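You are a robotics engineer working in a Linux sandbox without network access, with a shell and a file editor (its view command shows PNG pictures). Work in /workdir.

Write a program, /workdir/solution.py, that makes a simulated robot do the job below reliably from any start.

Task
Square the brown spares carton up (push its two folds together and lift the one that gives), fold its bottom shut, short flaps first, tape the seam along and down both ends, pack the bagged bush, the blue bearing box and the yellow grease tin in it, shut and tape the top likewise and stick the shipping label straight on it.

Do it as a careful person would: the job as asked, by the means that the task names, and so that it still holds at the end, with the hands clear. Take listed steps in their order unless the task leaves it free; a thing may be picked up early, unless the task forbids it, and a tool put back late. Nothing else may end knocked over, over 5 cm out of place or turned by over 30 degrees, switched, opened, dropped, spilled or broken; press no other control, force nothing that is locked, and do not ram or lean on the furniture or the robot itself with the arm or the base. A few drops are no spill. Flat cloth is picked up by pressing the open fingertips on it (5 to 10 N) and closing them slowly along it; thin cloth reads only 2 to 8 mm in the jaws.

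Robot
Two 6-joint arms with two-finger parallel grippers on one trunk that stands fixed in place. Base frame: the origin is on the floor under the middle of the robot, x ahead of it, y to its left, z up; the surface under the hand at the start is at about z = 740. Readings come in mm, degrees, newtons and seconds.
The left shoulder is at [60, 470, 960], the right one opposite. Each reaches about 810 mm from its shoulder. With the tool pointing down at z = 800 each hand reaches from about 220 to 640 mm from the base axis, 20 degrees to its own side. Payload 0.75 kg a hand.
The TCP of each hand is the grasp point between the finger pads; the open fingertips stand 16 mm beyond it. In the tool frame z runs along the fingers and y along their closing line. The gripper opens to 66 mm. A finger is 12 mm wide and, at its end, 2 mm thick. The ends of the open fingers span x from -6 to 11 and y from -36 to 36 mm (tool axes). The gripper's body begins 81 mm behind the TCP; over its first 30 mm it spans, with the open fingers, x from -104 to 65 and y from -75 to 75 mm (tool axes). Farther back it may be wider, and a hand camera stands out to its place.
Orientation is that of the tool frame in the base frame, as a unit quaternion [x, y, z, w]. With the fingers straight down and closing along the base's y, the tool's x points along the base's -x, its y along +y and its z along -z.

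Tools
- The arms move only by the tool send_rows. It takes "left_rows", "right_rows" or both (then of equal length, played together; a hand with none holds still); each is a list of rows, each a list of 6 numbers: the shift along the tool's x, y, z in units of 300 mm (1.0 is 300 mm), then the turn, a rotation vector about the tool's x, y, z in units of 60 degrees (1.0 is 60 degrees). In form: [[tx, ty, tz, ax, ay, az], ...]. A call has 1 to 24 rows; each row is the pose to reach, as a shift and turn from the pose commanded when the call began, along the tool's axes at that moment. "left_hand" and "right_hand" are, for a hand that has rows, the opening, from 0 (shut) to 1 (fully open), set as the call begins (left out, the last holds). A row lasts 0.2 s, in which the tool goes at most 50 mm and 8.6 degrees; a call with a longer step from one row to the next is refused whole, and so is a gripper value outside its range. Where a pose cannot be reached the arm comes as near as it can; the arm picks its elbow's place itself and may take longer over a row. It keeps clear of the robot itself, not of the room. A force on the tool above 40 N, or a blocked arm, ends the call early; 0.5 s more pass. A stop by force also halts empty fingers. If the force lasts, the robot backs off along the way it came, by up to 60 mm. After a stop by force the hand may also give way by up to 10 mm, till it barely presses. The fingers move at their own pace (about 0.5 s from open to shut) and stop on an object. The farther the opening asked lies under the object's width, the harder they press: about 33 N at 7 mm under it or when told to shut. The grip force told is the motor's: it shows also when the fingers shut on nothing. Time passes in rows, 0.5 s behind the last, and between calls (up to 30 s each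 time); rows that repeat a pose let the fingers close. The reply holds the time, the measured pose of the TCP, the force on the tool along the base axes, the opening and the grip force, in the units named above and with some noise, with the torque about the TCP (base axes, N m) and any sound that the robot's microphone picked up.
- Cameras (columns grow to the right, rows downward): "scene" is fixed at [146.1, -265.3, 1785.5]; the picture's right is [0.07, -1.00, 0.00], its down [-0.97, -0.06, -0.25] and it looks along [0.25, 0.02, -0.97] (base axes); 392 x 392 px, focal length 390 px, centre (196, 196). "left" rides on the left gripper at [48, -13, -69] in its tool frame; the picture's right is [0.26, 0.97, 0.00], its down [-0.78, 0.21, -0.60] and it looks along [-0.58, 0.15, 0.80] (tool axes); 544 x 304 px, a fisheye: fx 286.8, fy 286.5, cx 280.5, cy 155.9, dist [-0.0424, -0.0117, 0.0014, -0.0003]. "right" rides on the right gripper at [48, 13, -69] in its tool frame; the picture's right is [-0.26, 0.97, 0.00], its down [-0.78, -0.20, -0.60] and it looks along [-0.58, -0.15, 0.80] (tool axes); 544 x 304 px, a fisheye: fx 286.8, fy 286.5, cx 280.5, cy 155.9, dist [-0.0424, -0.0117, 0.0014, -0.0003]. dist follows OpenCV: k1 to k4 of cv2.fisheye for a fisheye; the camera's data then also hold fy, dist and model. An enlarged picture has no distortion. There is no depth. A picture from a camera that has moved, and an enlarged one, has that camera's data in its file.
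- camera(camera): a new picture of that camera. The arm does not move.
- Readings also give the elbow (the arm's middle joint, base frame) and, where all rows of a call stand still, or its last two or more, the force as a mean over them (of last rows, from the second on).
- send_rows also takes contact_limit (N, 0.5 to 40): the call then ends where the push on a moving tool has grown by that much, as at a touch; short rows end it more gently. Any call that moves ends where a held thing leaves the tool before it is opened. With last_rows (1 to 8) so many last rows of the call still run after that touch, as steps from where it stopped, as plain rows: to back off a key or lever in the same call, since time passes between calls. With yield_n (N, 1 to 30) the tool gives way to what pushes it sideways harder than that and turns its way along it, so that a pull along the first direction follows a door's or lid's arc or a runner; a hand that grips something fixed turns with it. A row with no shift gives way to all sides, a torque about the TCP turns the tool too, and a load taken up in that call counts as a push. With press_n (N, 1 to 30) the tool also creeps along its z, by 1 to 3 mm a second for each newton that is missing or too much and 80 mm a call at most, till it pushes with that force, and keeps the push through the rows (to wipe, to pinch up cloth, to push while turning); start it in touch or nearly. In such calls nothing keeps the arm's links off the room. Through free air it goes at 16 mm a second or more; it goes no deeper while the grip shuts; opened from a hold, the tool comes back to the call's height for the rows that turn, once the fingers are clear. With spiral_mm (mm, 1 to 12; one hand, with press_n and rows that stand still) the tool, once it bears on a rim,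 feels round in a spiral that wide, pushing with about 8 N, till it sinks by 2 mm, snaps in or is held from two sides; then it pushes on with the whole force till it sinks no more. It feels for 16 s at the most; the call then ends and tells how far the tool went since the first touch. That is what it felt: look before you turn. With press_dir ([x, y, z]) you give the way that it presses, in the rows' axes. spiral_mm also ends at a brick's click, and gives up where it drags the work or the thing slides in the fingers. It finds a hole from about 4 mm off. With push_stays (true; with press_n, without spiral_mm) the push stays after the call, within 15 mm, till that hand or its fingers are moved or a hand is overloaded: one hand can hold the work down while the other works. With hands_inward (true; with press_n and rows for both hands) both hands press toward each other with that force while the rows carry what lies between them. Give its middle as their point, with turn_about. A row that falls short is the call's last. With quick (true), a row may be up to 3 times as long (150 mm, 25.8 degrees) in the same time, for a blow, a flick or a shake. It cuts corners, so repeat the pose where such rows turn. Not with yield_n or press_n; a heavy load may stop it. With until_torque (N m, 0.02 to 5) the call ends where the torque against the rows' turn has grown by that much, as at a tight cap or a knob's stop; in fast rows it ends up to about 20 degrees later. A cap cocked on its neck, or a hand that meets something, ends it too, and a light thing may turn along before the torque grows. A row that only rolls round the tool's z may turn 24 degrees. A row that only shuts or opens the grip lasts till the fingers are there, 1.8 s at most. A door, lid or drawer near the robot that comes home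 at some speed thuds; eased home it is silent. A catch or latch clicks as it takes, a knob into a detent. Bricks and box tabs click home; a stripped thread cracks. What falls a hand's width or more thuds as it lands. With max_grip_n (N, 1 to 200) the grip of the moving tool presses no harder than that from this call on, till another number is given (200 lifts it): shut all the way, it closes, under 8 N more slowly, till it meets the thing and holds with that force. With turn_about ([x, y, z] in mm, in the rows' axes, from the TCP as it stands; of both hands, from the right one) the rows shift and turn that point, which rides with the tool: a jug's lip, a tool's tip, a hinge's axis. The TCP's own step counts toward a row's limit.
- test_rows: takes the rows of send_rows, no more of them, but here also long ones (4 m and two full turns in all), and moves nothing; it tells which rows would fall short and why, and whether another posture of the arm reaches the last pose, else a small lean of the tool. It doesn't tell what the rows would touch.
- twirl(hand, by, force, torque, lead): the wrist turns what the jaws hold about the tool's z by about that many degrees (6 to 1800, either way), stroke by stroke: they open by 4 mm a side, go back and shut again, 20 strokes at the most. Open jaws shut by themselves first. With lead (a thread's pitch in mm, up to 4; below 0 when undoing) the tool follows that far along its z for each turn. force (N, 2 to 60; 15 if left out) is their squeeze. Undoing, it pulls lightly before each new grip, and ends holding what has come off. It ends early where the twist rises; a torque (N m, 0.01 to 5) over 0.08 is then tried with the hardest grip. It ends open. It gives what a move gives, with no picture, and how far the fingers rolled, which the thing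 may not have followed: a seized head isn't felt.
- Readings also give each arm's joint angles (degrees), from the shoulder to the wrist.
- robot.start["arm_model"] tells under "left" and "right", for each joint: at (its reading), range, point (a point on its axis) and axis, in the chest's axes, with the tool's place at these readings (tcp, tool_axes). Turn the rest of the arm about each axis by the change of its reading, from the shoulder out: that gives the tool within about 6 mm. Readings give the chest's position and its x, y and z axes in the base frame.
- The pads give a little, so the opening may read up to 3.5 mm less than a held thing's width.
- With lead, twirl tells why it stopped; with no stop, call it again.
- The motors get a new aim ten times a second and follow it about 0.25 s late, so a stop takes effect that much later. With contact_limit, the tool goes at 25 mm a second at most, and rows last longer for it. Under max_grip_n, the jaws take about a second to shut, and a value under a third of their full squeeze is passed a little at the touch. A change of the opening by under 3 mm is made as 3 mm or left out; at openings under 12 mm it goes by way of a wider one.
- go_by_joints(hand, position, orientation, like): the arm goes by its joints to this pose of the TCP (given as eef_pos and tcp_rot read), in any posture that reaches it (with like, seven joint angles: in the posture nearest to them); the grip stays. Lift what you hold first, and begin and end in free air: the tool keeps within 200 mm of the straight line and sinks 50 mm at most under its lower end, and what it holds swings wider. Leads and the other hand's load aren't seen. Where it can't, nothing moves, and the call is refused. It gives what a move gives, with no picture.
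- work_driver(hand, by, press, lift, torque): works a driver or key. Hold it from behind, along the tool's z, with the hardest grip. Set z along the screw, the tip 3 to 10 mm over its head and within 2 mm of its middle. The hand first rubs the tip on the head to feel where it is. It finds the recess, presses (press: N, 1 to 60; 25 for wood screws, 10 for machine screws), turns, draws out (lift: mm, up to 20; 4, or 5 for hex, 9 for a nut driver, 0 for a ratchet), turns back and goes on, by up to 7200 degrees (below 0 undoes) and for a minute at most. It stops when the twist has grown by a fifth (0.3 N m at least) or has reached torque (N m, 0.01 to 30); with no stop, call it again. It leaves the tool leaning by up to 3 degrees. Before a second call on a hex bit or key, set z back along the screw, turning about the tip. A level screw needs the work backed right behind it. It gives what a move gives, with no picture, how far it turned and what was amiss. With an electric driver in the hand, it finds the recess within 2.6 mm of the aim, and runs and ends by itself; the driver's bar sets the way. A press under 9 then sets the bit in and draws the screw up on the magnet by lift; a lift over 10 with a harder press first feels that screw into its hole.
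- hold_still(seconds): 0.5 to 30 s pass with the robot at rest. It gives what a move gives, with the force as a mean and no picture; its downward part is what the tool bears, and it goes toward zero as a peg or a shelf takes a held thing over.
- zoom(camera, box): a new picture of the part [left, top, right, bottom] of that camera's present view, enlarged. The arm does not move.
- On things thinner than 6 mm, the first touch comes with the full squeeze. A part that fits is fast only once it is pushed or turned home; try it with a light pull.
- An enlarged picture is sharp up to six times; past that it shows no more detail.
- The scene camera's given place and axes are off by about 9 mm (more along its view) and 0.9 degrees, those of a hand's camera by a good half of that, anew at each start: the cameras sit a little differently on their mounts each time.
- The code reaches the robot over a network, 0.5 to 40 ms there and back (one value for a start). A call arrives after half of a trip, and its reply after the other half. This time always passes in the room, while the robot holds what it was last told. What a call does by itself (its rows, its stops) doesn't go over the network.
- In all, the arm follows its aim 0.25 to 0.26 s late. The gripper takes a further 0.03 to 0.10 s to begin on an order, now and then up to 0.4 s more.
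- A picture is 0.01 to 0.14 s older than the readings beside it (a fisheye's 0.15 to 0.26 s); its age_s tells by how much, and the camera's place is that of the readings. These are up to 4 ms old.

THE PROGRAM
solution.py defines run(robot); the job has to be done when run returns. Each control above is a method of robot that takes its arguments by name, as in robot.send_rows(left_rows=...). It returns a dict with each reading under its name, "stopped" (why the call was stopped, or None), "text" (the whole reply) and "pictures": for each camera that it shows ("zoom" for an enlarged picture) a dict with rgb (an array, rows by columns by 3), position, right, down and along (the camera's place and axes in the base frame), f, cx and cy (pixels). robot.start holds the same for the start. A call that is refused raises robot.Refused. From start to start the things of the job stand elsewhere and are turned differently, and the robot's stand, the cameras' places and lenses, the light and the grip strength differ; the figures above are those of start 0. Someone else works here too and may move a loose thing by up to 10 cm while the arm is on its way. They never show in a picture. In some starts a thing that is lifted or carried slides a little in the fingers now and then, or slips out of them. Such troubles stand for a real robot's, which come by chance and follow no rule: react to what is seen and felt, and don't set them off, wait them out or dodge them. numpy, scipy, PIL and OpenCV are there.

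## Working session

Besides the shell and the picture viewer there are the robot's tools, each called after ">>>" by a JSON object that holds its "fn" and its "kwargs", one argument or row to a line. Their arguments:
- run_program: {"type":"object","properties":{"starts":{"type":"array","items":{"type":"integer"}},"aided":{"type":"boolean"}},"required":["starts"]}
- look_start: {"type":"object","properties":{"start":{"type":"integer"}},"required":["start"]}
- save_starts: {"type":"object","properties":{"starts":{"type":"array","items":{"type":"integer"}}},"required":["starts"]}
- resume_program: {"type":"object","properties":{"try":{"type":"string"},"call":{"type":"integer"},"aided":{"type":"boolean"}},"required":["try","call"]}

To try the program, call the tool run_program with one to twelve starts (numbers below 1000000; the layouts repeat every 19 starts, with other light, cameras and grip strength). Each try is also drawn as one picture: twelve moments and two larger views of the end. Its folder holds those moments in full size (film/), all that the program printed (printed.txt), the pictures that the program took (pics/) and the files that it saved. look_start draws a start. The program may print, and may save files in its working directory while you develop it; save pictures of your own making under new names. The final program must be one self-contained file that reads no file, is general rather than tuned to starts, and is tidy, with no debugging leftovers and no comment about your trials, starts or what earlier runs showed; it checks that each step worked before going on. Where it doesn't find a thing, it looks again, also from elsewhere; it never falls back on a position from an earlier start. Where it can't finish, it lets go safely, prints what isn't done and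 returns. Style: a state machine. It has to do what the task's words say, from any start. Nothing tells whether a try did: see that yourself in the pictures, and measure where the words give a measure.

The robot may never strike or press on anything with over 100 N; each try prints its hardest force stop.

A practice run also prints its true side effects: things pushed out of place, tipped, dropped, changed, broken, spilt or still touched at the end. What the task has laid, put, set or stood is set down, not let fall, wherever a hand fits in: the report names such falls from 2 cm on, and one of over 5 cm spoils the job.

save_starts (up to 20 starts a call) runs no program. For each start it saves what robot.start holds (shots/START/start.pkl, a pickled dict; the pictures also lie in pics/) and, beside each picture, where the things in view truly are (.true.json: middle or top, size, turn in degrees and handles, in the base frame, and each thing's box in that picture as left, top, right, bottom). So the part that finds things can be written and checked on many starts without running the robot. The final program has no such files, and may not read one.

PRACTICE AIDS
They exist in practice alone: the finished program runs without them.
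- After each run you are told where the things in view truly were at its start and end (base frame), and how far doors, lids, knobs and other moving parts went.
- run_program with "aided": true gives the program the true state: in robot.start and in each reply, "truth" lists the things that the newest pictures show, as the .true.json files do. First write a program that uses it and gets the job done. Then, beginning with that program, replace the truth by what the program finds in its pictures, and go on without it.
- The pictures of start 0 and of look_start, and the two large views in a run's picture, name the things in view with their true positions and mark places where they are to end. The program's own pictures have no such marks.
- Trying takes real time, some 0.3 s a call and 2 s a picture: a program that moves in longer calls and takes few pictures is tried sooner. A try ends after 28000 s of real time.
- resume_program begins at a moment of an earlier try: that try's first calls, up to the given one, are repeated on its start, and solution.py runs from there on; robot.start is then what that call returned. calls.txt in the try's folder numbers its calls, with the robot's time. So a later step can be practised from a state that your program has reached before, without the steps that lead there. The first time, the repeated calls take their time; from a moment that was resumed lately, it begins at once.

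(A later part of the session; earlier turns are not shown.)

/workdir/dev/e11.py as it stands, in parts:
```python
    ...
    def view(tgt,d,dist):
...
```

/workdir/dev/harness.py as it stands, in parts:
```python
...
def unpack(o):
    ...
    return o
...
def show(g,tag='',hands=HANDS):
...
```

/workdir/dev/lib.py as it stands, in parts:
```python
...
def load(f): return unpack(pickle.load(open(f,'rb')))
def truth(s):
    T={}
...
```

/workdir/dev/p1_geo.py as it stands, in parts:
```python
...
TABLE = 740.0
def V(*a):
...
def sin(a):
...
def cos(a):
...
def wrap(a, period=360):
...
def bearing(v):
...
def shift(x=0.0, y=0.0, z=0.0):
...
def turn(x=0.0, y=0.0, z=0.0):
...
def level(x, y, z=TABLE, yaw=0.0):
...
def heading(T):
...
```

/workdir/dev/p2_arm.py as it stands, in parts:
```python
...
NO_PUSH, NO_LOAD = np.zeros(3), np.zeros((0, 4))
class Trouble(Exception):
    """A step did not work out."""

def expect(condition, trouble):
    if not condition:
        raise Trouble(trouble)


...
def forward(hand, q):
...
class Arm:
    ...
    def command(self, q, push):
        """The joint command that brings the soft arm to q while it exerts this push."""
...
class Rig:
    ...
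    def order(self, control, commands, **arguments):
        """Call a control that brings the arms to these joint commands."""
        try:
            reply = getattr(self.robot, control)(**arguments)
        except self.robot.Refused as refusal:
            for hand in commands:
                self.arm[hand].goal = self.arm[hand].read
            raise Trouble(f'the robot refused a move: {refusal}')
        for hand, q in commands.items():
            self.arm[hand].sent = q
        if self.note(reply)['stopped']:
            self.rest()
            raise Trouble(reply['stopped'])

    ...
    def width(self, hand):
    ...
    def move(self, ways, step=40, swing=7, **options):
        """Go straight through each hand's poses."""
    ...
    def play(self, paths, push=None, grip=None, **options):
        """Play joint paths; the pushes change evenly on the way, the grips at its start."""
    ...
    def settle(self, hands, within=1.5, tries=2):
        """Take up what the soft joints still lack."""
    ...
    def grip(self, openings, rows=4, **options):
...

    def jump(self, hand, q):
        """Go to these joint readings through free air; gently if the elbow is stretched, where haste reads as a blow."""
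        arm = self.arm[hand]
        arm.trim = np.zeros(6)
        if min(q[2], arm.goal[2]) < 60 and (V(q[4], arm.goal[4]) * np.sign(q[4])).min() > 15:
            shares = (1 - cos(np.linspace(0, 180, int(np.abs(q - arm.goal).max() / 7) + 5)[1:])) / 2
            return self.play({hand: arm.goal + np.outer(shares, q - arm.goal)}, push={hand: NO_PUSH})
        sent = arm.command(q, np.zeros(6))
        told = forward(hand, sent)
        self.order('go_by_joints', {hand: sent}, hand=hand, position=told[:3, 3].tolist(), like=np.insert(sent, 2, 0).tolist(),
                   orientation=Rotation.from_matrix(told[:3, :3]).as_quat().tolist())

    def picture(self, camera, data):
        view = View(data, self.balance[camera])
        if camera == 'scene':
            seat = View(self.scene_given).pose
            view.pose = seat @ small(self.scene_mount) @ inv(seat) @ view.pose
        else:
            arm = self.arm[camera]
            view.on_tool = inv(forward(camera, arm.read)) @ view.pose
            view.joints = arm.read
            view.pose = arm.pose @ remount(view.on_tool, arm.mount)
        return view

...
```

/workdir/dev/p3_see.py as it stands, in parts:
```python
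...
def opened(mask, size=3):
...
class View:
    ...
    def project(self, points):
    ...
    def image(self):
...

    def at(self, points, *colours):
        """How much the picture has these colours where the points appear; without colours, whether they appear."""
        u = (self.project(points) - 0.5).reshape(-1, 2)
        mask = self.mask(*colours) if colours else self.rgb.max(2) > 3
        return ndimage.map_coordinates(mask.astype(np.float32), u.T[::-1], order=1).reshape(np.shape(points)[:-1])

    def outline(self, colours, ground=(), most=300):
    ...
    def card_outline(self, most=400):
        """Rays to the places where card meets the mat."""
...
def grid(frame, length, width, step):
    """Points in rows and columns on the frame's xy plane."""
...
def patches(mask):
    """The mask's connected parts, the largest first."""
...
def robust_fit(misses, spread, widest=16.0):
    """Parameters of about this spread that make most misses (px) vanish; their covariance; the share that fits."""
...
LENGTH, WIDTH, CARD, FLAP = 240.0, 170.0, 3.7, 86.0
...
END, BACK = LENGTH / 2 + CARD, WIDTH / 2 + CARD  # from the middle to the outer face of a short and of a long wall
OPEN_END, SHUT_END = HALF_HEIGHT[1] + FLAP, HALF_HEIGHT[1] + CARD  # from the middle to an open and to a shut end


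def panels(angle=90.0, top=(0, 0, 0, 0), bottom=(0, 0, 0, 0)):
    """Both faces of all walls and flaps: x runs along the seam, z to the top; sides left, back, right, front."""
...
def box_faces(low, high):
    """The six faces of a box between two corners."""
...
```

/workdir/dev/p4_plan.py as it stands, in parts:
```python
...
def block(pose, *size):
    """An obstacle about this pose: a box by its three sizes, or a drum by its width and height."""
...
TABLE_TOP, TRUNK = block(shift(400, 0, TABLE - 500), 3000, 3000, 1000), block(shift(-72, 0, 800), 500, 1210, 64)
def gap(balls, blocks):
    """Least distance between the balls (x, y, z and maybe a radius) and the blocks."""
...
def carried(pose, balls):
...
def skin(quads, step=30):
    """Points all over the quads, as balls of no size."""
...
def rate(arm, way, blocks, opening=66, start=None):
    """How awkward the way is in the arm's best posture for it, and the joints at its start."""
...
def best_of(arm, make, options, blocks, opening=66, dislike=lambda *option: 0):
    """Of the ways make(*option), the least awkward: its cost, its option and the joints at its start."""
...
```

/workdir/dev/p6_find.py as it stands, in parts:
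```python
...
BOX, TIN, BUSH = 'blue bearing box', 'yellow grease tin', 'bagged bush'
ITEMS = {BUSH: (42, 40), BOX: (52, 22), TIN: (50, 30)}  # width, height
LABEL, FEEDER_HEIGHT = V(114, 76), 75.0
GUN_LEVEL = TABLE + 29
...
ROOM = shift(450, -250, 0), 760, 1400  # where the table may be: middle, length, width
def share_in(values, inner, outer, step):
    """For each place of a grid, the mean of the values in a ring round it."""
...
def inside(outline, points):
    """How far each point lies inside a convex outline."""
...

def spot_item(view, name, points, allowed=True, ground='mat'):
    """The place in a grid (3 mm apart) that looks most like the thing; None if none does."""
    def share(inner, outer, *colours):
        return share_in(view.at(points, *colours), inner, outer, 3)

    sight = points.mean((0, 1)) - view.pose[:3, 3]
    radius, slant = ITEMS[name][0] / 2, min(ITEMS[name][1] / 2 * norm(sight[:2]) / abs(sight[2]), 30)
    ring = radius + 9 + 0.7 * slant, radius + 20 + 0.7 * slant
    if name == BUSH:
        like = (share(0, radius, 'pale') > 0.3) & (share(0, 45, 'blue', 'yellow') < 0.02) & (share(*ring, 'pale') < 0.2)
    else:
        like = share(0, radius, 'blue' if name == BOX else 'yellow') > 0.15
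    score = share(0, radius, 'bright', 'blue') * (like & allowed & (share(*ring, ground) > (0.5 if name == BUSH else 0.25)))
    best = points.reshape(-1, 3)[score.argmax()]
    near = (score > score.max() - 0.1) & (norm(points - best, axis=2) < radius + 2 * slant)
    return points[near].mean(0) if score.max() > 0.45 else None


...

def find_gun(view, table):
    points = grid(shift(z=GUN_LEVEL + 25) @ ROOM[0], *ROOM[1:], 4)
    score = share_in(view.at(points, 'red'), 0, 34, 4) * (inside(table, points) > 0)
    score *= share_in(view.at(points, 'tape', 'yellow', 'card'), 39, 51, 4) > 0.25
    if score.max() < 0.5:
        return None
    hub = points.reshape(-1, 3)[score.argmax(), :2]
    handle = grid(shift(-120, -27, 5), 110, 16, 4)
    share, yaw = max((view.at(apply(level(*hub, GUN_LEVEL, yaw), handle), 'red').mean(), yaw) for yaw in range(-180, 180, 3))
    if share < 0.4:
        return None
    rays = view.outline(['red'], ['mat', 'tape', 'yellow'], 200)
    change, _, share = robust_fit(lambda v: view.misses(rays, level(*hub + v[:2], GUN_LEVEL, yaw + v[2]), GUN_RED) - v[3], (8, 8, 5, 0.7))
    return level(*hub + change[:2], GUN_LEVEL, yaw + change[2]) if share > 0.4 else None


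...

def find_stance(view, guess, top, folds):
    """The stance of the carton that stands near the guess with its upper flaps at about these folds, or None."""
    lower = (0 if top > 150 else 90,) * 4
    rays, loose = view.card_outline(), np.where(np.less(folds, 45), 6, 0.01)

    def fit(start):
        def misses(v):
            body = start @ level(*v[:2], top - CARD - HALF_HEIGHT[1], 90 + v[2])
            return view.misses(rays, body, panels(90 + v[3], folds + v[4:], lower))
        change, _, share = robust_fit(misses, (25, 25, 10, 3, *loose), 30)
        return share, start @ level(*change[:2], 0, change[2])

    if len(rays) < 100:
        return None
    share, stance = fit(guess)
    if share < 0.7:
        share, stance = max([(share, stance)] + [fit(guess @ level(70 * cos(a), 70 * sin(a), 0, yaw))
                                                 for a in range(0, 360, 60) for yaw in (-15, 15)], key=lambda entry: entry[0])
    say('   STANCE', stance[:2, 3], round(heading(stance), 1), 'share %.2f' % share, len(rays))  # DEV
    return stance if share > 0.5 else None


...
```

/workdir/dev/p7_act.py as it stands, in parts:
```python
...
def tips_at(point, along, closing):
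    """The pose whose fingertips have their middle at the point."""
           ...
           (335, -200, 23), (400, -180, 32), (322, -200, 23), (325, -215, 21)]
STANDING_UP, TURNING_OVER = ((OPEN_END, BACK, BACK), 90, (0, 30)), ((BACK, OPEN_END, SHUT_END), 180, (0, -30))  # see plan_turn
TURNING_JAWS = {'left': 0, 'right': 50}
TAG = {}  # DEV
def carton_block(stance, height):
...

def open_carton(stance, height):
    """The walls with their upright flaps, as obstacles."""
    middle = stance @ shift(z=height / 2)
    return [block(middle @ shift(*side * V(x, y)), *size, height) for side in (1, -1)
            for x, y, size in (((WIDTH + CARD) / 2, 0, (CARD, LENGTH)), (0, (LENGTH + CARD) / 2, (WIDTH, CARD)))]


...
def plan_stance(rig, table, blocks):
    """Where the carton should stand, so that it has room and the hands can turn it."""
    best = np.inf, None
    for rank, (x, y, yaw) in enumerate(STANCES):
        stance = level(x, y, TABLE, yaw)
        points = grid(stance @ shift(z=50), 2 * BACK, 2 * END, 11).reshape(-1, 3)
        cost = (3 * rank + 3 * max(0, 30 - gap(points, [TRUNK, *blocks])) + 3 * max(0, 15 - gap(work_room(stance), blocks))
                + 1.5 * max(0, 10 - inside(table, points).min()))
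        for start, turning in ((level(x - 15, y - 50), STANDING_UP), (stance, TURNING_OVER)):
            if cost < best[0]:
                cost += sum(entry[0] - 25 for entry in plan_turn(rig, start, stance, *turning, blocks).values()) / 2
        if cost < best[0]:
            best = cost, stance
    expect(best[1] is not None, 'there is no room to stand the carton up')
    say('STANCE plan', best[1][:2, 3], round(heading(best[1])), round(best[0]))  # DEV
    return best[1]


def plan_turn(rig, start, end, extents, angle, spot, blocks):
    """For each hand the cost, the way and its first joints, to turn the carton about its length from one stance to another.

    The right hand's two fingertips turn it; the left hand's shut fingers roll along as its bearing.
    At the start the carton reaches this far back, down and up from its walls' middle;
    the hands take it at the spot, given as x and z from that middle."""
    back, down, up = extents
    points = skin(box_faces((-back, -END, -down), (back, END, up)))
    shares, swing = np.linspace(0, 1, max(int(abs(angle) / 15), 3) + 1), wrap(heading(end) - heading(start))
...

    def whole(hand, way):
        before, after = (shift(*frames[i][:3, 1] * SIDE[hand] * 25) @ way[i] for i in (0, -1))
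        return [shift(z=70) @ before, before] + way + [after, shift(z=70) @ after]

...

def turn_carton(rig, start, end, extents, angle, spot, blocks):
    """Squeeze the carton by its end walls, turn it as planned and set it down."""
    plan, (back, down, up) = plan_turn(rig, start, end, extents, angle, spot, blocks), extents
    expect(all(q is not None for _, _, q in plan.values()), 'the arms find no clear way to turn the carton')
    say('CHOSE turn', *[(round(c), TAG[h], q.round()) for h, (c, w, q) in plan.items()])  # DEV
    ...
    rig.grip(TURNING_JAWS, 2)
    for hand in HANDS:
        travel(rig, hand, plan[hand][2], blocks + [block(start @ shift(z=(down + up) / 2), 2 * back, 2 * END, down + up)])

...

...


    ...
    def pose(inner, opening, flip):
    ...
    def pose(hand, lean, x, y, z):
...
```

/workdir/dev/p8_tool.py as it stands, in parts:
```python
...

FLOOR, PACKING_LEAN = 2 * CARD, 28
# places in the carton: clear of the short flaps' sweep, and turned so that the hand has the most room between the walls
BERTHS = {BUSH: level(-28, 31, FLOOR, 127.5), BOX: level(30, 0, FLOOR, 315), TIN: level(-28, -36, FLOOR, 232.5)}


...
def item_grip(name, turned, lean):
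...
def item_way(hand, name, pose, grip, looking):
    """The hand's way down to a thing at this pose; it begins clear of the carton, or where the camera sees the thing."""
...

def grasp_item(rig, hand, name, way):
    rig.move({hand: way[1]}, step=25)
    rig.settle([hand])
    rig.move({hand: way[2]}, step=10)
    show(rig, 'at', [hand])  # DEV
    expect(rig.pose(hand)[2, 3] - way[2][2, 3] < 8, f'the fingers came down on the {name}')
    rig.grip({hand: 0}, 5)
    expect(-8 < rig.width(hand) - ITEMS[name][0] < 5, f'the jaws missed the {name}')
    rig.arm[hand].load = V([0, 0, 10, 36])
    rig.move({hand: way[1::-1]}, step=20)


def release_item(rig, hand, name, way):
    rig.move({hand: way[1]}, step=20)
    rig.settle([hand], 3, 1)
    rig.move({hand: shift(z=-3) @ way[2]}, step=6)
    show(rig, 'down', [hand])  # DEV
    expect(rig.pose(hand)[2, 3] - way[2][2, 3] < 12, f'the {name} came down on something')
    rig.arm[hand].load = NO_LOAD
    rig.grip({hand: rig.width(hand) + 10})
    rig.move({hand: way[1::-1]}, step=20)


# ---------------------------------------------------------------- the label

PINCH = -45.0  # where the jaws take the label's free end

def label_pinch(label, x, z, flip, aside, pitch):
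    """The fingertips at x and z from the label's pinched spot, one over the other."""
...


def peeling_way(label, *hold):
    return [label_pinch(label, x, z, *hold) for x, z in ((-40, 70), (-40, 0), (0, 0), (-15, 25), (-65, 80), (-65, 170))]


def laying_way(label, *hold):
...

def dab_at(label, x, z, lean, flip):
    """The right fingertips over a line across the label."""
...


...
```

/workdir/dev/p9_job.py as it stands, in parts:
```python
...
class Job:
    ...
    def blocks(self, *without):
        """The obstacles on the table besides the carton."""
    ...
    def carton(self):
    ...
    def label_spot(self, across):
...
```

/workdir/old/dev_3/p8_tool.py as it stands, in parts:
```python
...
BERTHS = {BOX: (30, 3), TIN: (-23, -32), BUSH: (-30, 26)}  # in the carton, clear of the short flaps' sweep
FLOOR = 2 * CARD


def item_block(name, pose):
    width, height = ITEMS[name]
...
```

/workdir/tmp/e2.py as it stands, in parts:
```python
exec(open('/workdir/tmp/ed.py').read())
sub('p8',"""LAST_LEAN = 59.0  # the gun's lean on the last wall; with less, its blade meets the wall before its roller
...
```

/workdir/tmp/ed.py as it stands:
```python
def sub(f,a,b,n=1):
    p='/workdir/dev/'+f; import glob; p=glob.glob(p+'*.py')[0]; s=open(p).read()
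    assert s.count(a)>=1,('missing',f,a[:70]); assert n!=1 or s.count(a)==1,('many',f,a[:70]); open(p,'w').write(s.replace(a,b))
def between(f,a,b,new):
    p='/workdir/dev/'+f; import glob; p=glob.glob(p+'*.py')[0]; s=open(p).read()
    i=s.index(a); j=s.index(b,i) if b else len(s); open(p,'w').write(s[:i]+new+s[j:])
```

View /workdir/tmp/a.png

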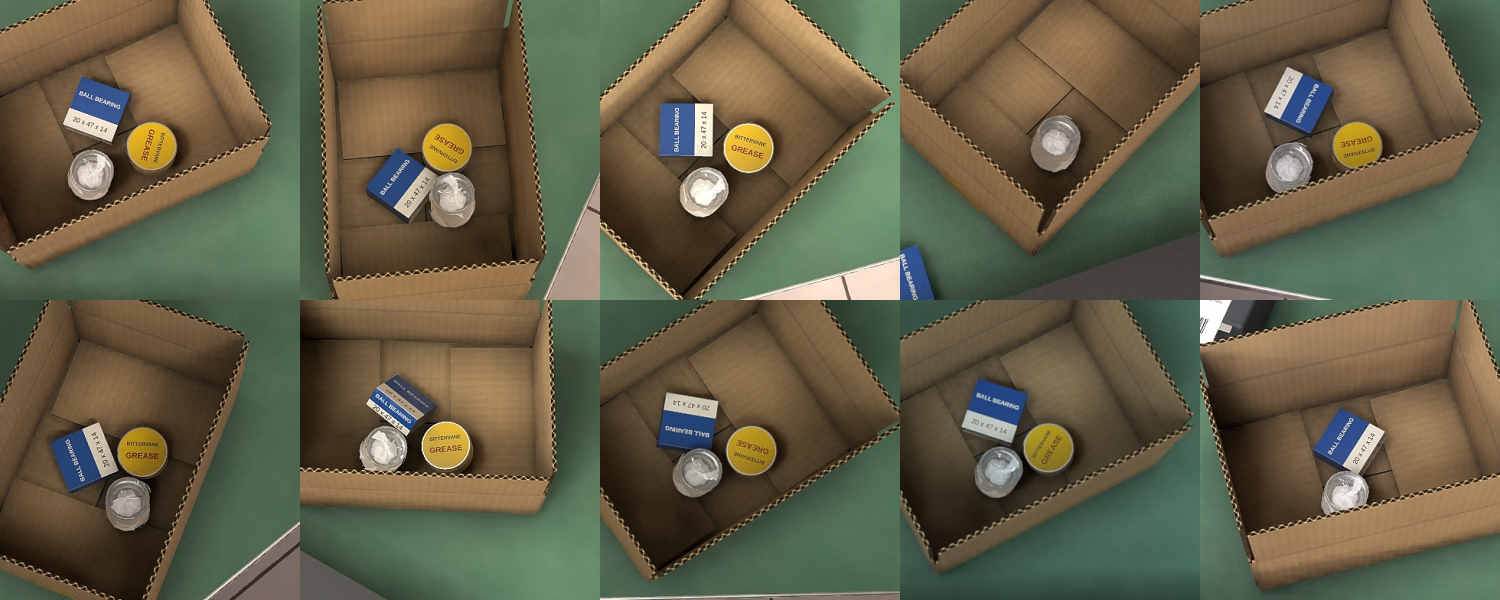

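```bash
cd /workdir && cat > tmp/e6.py <<'E'
exec(open('/workdir/tmp/ed.py').read())
# ---- seeing
sub('p3','''    def at(self, points, *colours):
        """How much the picture has these colours where the points appear; without colours, whether they appear."""
        u = (self.project(points) - 0.5).reshape(-1, 2)
        mask = self.mask(*colours) if colours else self.rgb.max(2) > 3
        return ndimage.map_coordinates(mask.astype(np.float32), u.T[::-1], order=1).reshape(np.shape(points)[:-1])
''','''    def sample(self, values, points):
        """The values of the pixels in which the points appear."""
        u = (self.project(points) - 0.5).reshape(-1, 2)
        return ndimage.map_coordinates(values.astype(np.float32), u.T[::-1], order=1).reshape(np.shape(points)[:-1])

    def at(self, points, *colours):
        """How much the picture has these colours where the points appear; without colours, whether they appear."""
        return self.sample(self.mask(*colours) if colours else self.rgb.max(2) > 3, points)
''')
between('p6','def find_stance','@@@END','') if False else None
s=open('/workdir/dev/p6_find.py').read()
s=s[:s.index('def find_stance')]+'''def extents(top, folds, tipped):
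    """How far the carton reaches from its walls' middle toward the robot, away from it, down and up, if it is tipped so about its length."""
    below, above = top - SHUT_END, OPEN_END if min(folds) < 80 else SHUT_END
    return {0: (BACK, BACK, below, above), -90: (above, below, BACK, BACK), 90: (below, above, BACK, BACK), -180: (BACK, BACK, above, below)}[tipped]


def find_stance(view, guess, top, folds):
    """The stance of the carton near the guess whose upper flaps have about these folds, and how far it is tipped; None if it is not seen."""
    lower = (0 if top > 150 else 90,) * 4
    rays, loose = view.card_outline(), np.where(np.less(folds, 45), 6, 0.01)

    def fit(start, tipped):
        seat = shift(z=extents(top, folds, tipped)[2]) @ turn(y=tipped) @ turn(z=90)
        change, _, share = robust_fit(lambda v: view.misses(rays, start @ level(*v[:2], 0, v[2]) @ seat, panels(90 + v[3], folds + v[4:], lower)),
                                      (25, 25, 10, 3, *loose), 30)
        return share - 0.07 * (tipped != 0), start @ level(*change[:2], 0, change[2]), tipped

    if len(rays) < 100:
        return None
    fits = [fit(guess, 0)]
    if fits[0][0] < 0.7:
        fits += [fit(guess @ level(70 * cos(a), 70 * sin(a), 0, yaw), 0) for a in range(0, 360, 60) for yaw in (-15, 15)]
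    if fits[0][0] < 0.92:
        fits += [fit(guess @ shift(x), tipped) for tipped in (-90, -180, 90) for x in (0, -50, 50)]
    share, stance, tipped = max(fits, key=lambda entry: entry[0])
    say('   STANCE', stance[:2, 3], round(heading(stance), 1), 'share %.2f' % share, len(rays), 'TIPPED %d' % tipped if tipped else '')  # DEV
    return (stance, tipped) if share > (0.7 if tipped else 0.5) else None


def taped(view, frame, length):
    """The share of a line along the frame's x axis that is yellower than the card beside it."""
    yellow = view.sample(np.log(view.image[..., 0] / view.image[..., 2]), grid(frame, length, 120, 4))
    return np.mean(np.median(yellow[:, 12:19], axis=1) - np.median(np.c_[yellow[:, :5], yellow[:, -5:]], axis=1) > 0.17)
'''
open('/workdir/dev/p6_find.py','w').write(s)
sub('p6','''def find_gun(view, table):''','''def find_packed(view, name, stance):
    """The thing's pose in the open carton; None if it is not seen there."""
    points = grid(stance @ shift(z=FLOOR + 0.75 * ITEMS[name][1]), WIDTH, LENGTH, 3)
    own, blue = (share_in(view.at(points, colour), 0, 21, 3) for colour in ({BUSH: 'pale', BOX: 'blue', TIN: 'yellow'}[name], 'blue'))
    score = own * (blue < 0.01) - 0.3 if name == BUSH else own
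    best = points.reshape(-1, 3)[score.argmax()]
    spot = points[(score > score.max() - 0.1) & (norm(points - best, axis=2) < 30)].mean(0)
    TAG['score'] = score.max()  # DEV
    return level(*spot[:2], TABLE + FLOOR, heading(stance @ BERTHS[name])) if score.max() > 0.2 else None


def spot_red(view, table):
    """The middle of what is red on the table, as the tape gun is; None if nothing is."""
    points = grid(shift(z=GUN_LEVEL + 15) @ ROOM[0], *ROOM[1:], 6)
    parts = [points[part] for part in patches(opened((view.at(points, 'red') > 0.5) & (inside(table, points) > 0), 2)) if part.sum() > 20]
    return np.vstack([part for part in parts if norm(part.mean(0) - parts[0].mean(0)) < 200]).mean(0) if parts else None


def find_gun(view, table):''')
sub('p8','''FLOOR, PACKING_LEAN = 2 * CARD, 28
# places in the carton: clear of the short flaps' sweep, and turned so that the hand has the most room between the walls
BERTHS = {BUSH: level(-28, 31, FLOOR, 127.5), BOX: level(30, 0, FLOOR, 315), TIN: level(-28, -36, FLOOR, 232.5)}
''','''PACKING_LEAN = 28
''')
sub('p6','''LABEL, FEEDER_HEIGHT''','''FLOOR = 2 * CARD
# their places in the carton: clear of the short flaps' sweep, and turned so that the hand has the most room between the walls
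BERTHS = {BUSH: level(-28, 31, FLOOR, 127.5), BOX: level(30, 0, FLOOR, 315), TIN: level(-28, -36, FLOOR, 232.5)}
LABEL, FEEDER_HEIGHT''')
sub('p6',"def spot_item(view, name, points, allowed=True, ground='mat'):","def spot_item(view, name, points, allowed):")
sub('p6',"share(*ring, ground)","share(*ring, 'mat')")
E
python3 tmp/e6.py; cat > tmp/e7.py <<'E'
exec(open('/workdir/dev/lib.py').read())
say=lambda *a:None
for d in sorted(glob.glob('runs/07[03]_start*')):
    cks=sorted(glob.glob(d+'/ck_*.pkl'),key=lambda f:int(f.split('ck_')[1].split('_')[0]))
    for g in sorted(glob.glob(d+'/packed*.pkl')):
        n=int(g.split('packed')[1][:-4]); f=[c for c in cks if int(c.split('ck_')[1].split('_')[0])>=n][0]
        job=unpack(pickle.load(open(f,'rb'))[1]); v=load(g); T={t['name']:t for t in v.truth}; out=[]
        for name in ITEMS:
            P=find_packed(v,name,job.stance); ins=name in T and norm(V(*T[name]['centre'][:2])-job.stance[:2,3])<100
            out.append('%s %.2f %s'%('IN ' if ins else 'out',TAG['score'],(P[:2,3]-T[name]['centre'][:2]).round() if P is not None and ins else ''))
        print(g[5:-4],' | '.join(out))
E
python3 tmp/e7.py
```

```text
070_start0/packed275 IN  0.70 [-3.  2.] | out 0.00  | out 0.00 
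070_start0/packed311 IN  0.70 [-3.  2.] | IN  0.82 [8. 1.] | out 0.00 
070_start0/packed348 IN  0.70 [-3.  1.] | IN  0.83 [8. 0.] | IN  0.87 [-0.  3.]
070_start5/packed289 IN  0.70 [3. 3.] | out 0.00  | out 0.00 
070_start5/packed329 IN  0.70 [6. 2.] | IN  0.83 [13. -1.] | out 0.00 
070_start5/packed349 IN  0.70 [5. 2.] | IN  0.83 [12. -1.] | IN  0.87 [2. 1.]
070_start7/packed297 IN  0.70 [ 1. -1.] | out 0.00  | out 0.00 
070_start7/packed316 IN  0.69 [ 2. -1.] | IN  0.86 [4. 6.] | out 0.00 
070_start7/packed354 IN  0.69 [ 2. -1.] | IN  0.82 [4. 7.] | IN  0.88 [ 2. -1.]
073_start1/packed345 IN  0.70 [-4.  1.] | out 0.00  | out 0.00 
073_start11/packed305 IN  0.70 [-8.  1.] | out 0.00  | out 0.00 
073_start11/packed325 IN  0.70 [-8.  2.] | IN  0.85 [-10.  -6.] | out 0.00 
073_start11/packed360 IN  0.70 [-8.  1.] | IN  0.86 [-10.  -7.] | IN  0.86 [-5.  2.]
073_start16/packed374 IN  0.70 [-4. -1.] | out 0.00  | out 0.00 
073_start16/packed393 IN  0.70 [-4. -1.] | IN  0.83 [-0.  9.] | out 0.00 
073_start16/packed429 IN  0.70 [-5. -1.] | IN  0.86 [-1.  8.] | IN  0.80 [-2.  0.]
073_start17/packed316 IN  0.70 [2. 1.] | out 0.00  | out 0.00 
073_start17/packed352 IN  0.69 [6. 1.] | IN  0.37 [2. 9.] | out 0.00 
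073_start17/packed373 IN  0.69 [5. 1.] | IN  0.40 [3. 9.] | IN  0.89 [5. 5.]
073_start4/packed328 IN  0.69 [-1. -3.] | out 0.00  | out 0.00 
073_start4/packed393 IN  0.69 [-2. -2.] | IN  0.84 [-7. -2.] | out 0.00 
073_start4/packed429 IN  0.69 [-1. -2.] | IN  0.86 [-7. -2.] | IN  0.87 [ 0. -2.]
073_start6/packed395 IN  0.70 [-5. -0.] | out 0.00  | out 0.00 
073_start6/packed431 IN  0.70 [-5. -0.] | IN  0.82 [ 6. -3.] | out 0.00 
073_start6/packed466 IN  0.70 [-5. -0.] | IN  0.82 [ 6. -3.] | IN  0.87 [-3.  1.]
073_start8/packed369 IN  0.65 [ 2. -0.] | out 0.00  | out 0.00 
073_start8/packed390 IN  0.65 [4. 0.] | IN  0.86 [ 1. 10.] | out 0.00 
073_start9/packed285 IN  0.70 [-1.  5.] | out 0.00  | out 0.00 
073_start9/packed357 IN  0.70 [-0.  5.] | IN  0.88 [-6.  7.] | out 0.00 
073_start9/packed393 IN  0.70 [-1.  5.] | IN  0.88 [-6.  7.] | IN  0.87 [4. 3.]
```

```bash
cd /workdir && cat > tmp/e8.py <<'E'
exec(open('/workdir/tmp/ed.py').read())
sub('p6',"    TAG['score'] = score.max()  # DEV\n","")
# ---- arms
sub('p2','''def expect(condition''','''class Refusal(Trouble):
    """The robot would not make a move."""


def expect(condition''')
sub('p2',"raise Trouble(f'the robot refused","raise Refusal(f'the robot refused")
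between('p2','    def jump','    def picture','''    def jump(self, hand, q):
        """Go to these joint readings through free air; gently, by rows, if the elbow is stretched, where haste reads as a blow."""
        arm = self.arm[hand]
        arm.trim = np.zeros(6)
        if min(q[2], arm.goal[2]) > 60 or (V(q[4], arm.goal[4]) * np.sign(q[4])).min() < 15:
            sent = arm.command(q, np.zeros(6))
            told = forward(hand, sent)
            with suppress(Refusal):
                return self.order('go_by_joints', {hand: sent}, hand=hand, position=told[:3, 3].tolist(), like=np.insert(sent, 2, 0).tolist(),
                                  orientation=Rotation.from_matrix(told[:3, :3]).as_quat().tolist())
            say('REFUSED', hand, arm.goal.round(), q.round())  # DEV
        shares = (1 - cos(np.linspace(0, 180, int(np.abs(q - arm.goal).max() / 7) + 5)[1:])) / 2
        self.play({hand: arm.goal + np.outer(shares, q - arm.goal)}, push={hand: NO_PUSH})

''')
# ---- turning
sub('p7','''STANDING_UP, TURNING_OVER = ((OPEN_END, BACK, BACK), 90, (0, 30)), ((BACK, OPEN_END, SHUT_END), 180, (0, -30))  # see plan_turn
''','''TALL, LOW, UPRIGHT = OPEN_END + SHUT_END, 2 * SHUT_END, np.zeros(4)  # the top's height on open and on shut flaps; open flaps' folds
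''')
sub('p7','''def open_carton''','''def carton_box(top, folds, tipped):
    """The lowest and the highest corner of the carton, from its walls' middle."""
    near, far, down, up = extents(top, folds, tipped)
    return V(-near, -END, -down), V(far, END, up)


def tipped_block(stance, *posture):
    low, high = carton_box(*posture)
    return block(stance @ shift(*(low + high) / 2 - low[2] * Z), *high - low)


def open_carton''')
sub('p7','''        for start, turning in ((level(x - 15, y - 50), STANDING_UP), (stance, TURNING_OVER)):
            if cost < best[0]:
                cost += sum(entry[0] - 25 for entry in plan_turn(rig, start, stance, *turning, blocks).values()) / 2
''','''        for start, posture in ((level(x - 15, y - 50), (TALL, UPRIGHT, -90)), (stance, (LOW, UPRIGHT, -180))):
            if cost < best[0]:
                cost += sum(entry[0] - 25 for entry in plan_turn(rig, start, stance, posture, blocks).values()) / 2
''')
between('p7','def plan_turn','    def whole(hand','''def turning_frames(start, end, posture, blocks):
    """Poses of the carton's middle on its way to stand upright at the end, lifted clear of the table, the trunk and the blocks."""
    points, angle = skin(box_faces(*carton_box(*posture))), -posture[2]
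    shares, swing = np.linspace(0, 1, max(abs(angle) // 15, 3) + 1), wrap(heading(end) - heading(start))
    choices = sorted(itertools.product(range(0, 49, 12), [0], range(20, 101, 10)), key=lambda by: by[0] + by[2] / 2)
    frames, lifts = [], []
    for t in shares:
        T = level(*start[:2, 3] * (1 - t) + end[:2, 3] * t, 0, heading(start) + swing * t) @ turn(y=angle * t)
        T[2, 3] = TABLE - carried(T, points)[:, 2].min()
        frames.append(T)
        lifts.append(next((by for least in (18, 8, 0) for by in choices if gap(carried(shift(*by) @ T, points), [TRUNK, *blocks]) > least), choices[0]))
    lifts = np.maximum(ndimage.maximum_filter1d(lifts, 3, 0) - 10, np.maximum(lifts, np.outer(20 + 10 * sin(180 * shares), Z)))
    return frames[:1] + [shift(*by) @ T for by, T in zip(lifts, frames)] + frames[-1:], np.r_[0, shares, 1]


def plan_turn(rig, start, end, posture, blocks):
    """For each hand the cost, the way and its first joints, to set the carton (by its top, folds and tipping) upright at the end.

    The right hand's two fingertips turn it about its length; the left hand's shut fingers roll along as its bearing."""
    angle, swing = -posture[2], wrap(heading(end) - heading(start))
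    frames, shares = turning_frames(start, end, posture, blocks)
    spot = {0: (0, 20), 180: (0, -30)}.get(angle, (-20 * sin(angle) * (posture[0] == LOW), 30))  # x and z of the hands on the end walls

''')
sub('p7','''def turn_carton(rig, start, end, extents, angle, spot, blocks):''','''def turn_carton(rig, start, end, posture, blocks):''')
sub('p7','''    plan, (back, down, up) = plan_turn(rig, start, end, extents, angle, spot, blocks), extents
''','''    plan = plan_turn(rig, start, end, posture, blocks)
''')
sub('p7',"[block(start @ shift(z=(down + up) / 2), 2 * back, 2 * END, down + up)]","[tipped_block(start, *posture)]")
sub('p7',"TALL, LOW, UPRIGHT = OPEN_END + SHUT_END, 2 * SHUT_END, np.zeros(4)  # the top's height on open and on shut flaps; open flaps' folds\n","")
sub('p3',"to an open and to a shut end\n","to an open and to a shut end\nTALL, LOW = OPEN_END + SHUT_END, 2 * SHUT_END  # the height of the shut upper end over open and over shut flaps\nOPEN = (0,) * 4  # the folds of an open end's flaps\n")
sub('p7',"UPRIGHT","OPEN",0)
sub('p6',"lower = (0 if top > 150 else 90,) * 4","lower = OPEN if top == TALL else (90,) * 4")
# ---- items
between('p8','def grasp_item','# ---------------------------------------------------------------- the label','''def grasp_item(rig, hand, name, way):
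    rig.move({hand: way[1]}, step=25)
    rig.settle([hand])
    rig.move({hand: way[2]}, step=10)
    show(rig, 'at', [hand])  # DEV
    expect(rig.pose(hand)[2, 3] - way[2][2, 3] < 9, f'the fingers came down on the {name}')
    rig.grip({hand: 0}, 5)
    expect(any(-8 < rig.width(hand) - size < 6 for size in ITEMS[name]), f'the jaws missed the {name}')
    rig.arm[hand].load = V([0, 0, 10, 36])
    rig.move({hand: way[1::-1]}, step=20)


def release_item(rig, hand, name, way):
    rig.move({hand: shift(z=15) @ way[1]}, step=20)
    rig.settle([hand], 3, 1)
    height = lower(rig, hand, way[2], (24, 10, -3))
    show(rig, 'down', [hand])  # DEV
    expect(rig.width(hand) > 12, f'the {name} has slipped out of the jaws')
    rig.arm[hand].load = NO_LOAD
    rig.move({hand: [shift(z=max(height, -3)) @ way[2]] * 4}, grip={hand: rig.width(hand) + 10})
    rig.move({hand: [shift(z=15) @ way[1], way[0]]}, step=20)


''')
# ---- label
between('p8','def label_pinch','def peeling_way','''def label_spot(stance, across):
    """The label's pose on the shut carton, beside the seam."""
    return stance @ shift(across, 0, LOW) @ turn(z=-90)


def label_pinch(label, x, z, flip, aside, pitch):
    """The fingertips at x and z from the label's pinched spot, one over the other; they bend the label, but do not twist it."""
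    return label @ shift(PINCH + x, 0, z) @ turn(y=pitch) @ turn(z=aside) @ tips_at(V(0, 0, 0), X, flip * Z)


''')
sub('p8','''def dab_at''','''def plan_label(arm, label, stance, blocks):
    """The cost, the hold, the place across the seam and the first joints of the least awkward way to bring the label to the carton."""
    def make(flip, aside, pitch, across):
        return peeling_way(label, flip, aside, pitch) + laying_way(label_spot(stance, across), flip, aside)[:2]

    options = itertools.product((1, -1), (0, -12, -24, -36), (25, 37), (41, -41))
    return best_of(arm, make, options, blocks + [carton_block(stance, LOW)], 28, lambda flip, aside, pitch, across: pitch - 25 - aside)


def dab_at''')
E
python3 tmp/e8.py; grep -n "top > 150\|2 \* SHUT_END\|2 \* OPEN_END - FLAP" dev/p*.py | cut -c1-140
cat > tmp/e9.py <<'E'
exec(open('/workdir/dev/lib.py').read())
say=lambda *a:None
n,p,st=pickle.load(open('runs/073_start2/ck_309_pack.pkl','rb')); job=unpack(p)
arm=job.rig.arm['right']; stance=level(355,-185,TABLE,29); walls=open_carton(stance, 2 * SHUT_END + FLAP - CARD)
for name in ITEMS: print(name,[round(min(999,rate(arm,item_way('right',name,stance@B,item_grip(name,0,28),False),walls,ITEMS[name][0]+8)[0])) for B in BERTHS.values()])
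arm=job.rig.arm['left']
for s in range(19):
    l=truth(s)['shipping label']; L=level(*l['centre'],l['yaw']+90); out=[]
    for st in ((355,-185,29),(375,-180,25),(350,-225,20),(350,-260,10),(340,-300,0)):
        c,o,q=plan_label(arm,L,level(*st[:2],TABLE,st[2]),[]); out.append('%3d %-18s'%(min(c,999),o if c<999 else ''))
    print('%2d'%s,L[:2,3],'%3d'%heading(L),*out)
E
python3 tmp/e9.py
```

```text
dev/p3_see.py:177:TALL, LOW = OPEN_END + SHUT_END, 2 * SHUT_END  # the height of the shut upper end over open and over shut flaps
dev/p9_job.py:22:        self.top, self.folds = 2 * OPEN_END - FLAP + CARD, np.zeros(4)  # its upper end: height when shut, flaps' angles
dev/p9_job.py:33:        return 'bottom' if self.top > 150 else 'top'
dev/p9_job.py:121:        _, plan = plan_carry(self.rig.arm['right'], name, source, berth, self.blocks(name) + open_carton(stance, 2 * SHUT_
dev/p9_job.py:366:        self.stance, self.top, self.folds = self.work, 2 * SHUT_END, np.zeros(4)
bagged bush [38, 37, 41]
blue bearing box [33, 49, 37]
yellow grease tin [34, 42, 38]
 0 [515.  11.]  14 122 (1, -24, 37, -41)  146 (1, -24, 37, -41)  170 (1, 0, 37, -41)    123 (1, 0, 37, 41)     999                   
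 1 [418.  45.]  -1 104 (1, 0, 25, -41)    120 (-1, -12, 37, -41) 114 (-1, -12, 25, -41) 145 (1, -12, 25, -41)  999                   
 2 [454.  10.]  -3  81 (1, 0, 37, -41)    140 (1, -36, 25, -41)  100 (-1, -12, 25, -41) 116 (1, -12, 25, -41)  999                   
 3 [550. 130.]   0  71 (1, 0, 25, -41)     85 (1, -36, 25, -41)  108 (1, -36, 25, -41)  138 (1, 0, 37, -41)    999                   
 4 [480. 119.] -14  69 (1, -36, 25, -41)   76 (1, -36, 25, -41)   87 (1, -24, 25, -41)  128 (-1, -12, 37, -41) 999                   
 5 [550.  30.]   0  81 (1, 0, 37, -41)    135 (-1, -24, 37, -41)  93 (-1, -12, 25, 41)  131 (1, 0, 37, 41)     999                   
 6 [500.  30.]   0  81 (1, 0, 37, -41)    125 (1, -24, 37, 41)    91 (1, -12, 25, 41)   140 (1, 0, 37, 41)     999                   
 7 [550.  80.]   0  76 (-1, 0, 25, -41)   110 (1, -36, 25, -41)  109 (1, -12, 25, -41)  137 (1, -12, 25, -41)  999                   
 8 [486.   5.]  -7  81 (1, 0, 37, -41)    115 (1, -24, 37, -41)   95 (-1, -12, 25, -41) 123 (-1, -12, 25, -41) 999                   
 9 [499.  36.]  13  95 (1, 0, 37, -41)    107 (1, -24, 37, 41)   133 (-1, -24, 37, -41) 131 (1, 0, 37, 41)     999                   
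10 [600. -20.]   0 100 (-1, -12, 25, 41)  168 (1, -12, 25, -41)  144 (1, -24, 25, 41)   143 (1, -12, 37, -41)  999                   
11 [588.   9.]  19 139 (1, -36, 37, 41)   137 (1, -36, 37, 41)   105 (-1, -24, 25, -41) 157 (1, -12, 37, -41)  999                   
12 [378.  24.]  16 999                    999                    999                    999                    999                   
13 [500.  80.]   0  72 (1, 0, 25, -41)    112 (1, -36, 25, -41)  120 (1, -36, 25, -41)  148 (1, 0, 37, -41)    999                   
14 [540.  14.] -13  76 (-1, 0, 25, -41)   103 (1, -36, 25, -41)  115 (1, -36, 25, -41)  121 (1, 0, 37, -41)    999                   
15 [450. 180.]   0  75 (1, -36, 25, -41)   81 (1, -36, 25, -41)  106 (1, -36, 25, -41)  136 (1, -12, 37, -41)  999                   
16 [589. -56.]  -9 164 (1, -12, 25, 41)   195 (1, -12, 25, -41)  146 (1, -24, 25, 41)   132 (1, -12, 37, -41)  999                   
17 [559. -54.]  -3 221 (1, -36, 25, -41)  234 (1, -36, 25, -41)  170 (1, -24, 25, -41)  142 (1, -12, 37, -41)  999                   
18 [535. 135.] -29  51 (1, -24, 25, 41)    51 (1, -24, 25, -41)   59 (1, -24, 25, -41)   83 (1, -12, 25, -41)  999                   
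```

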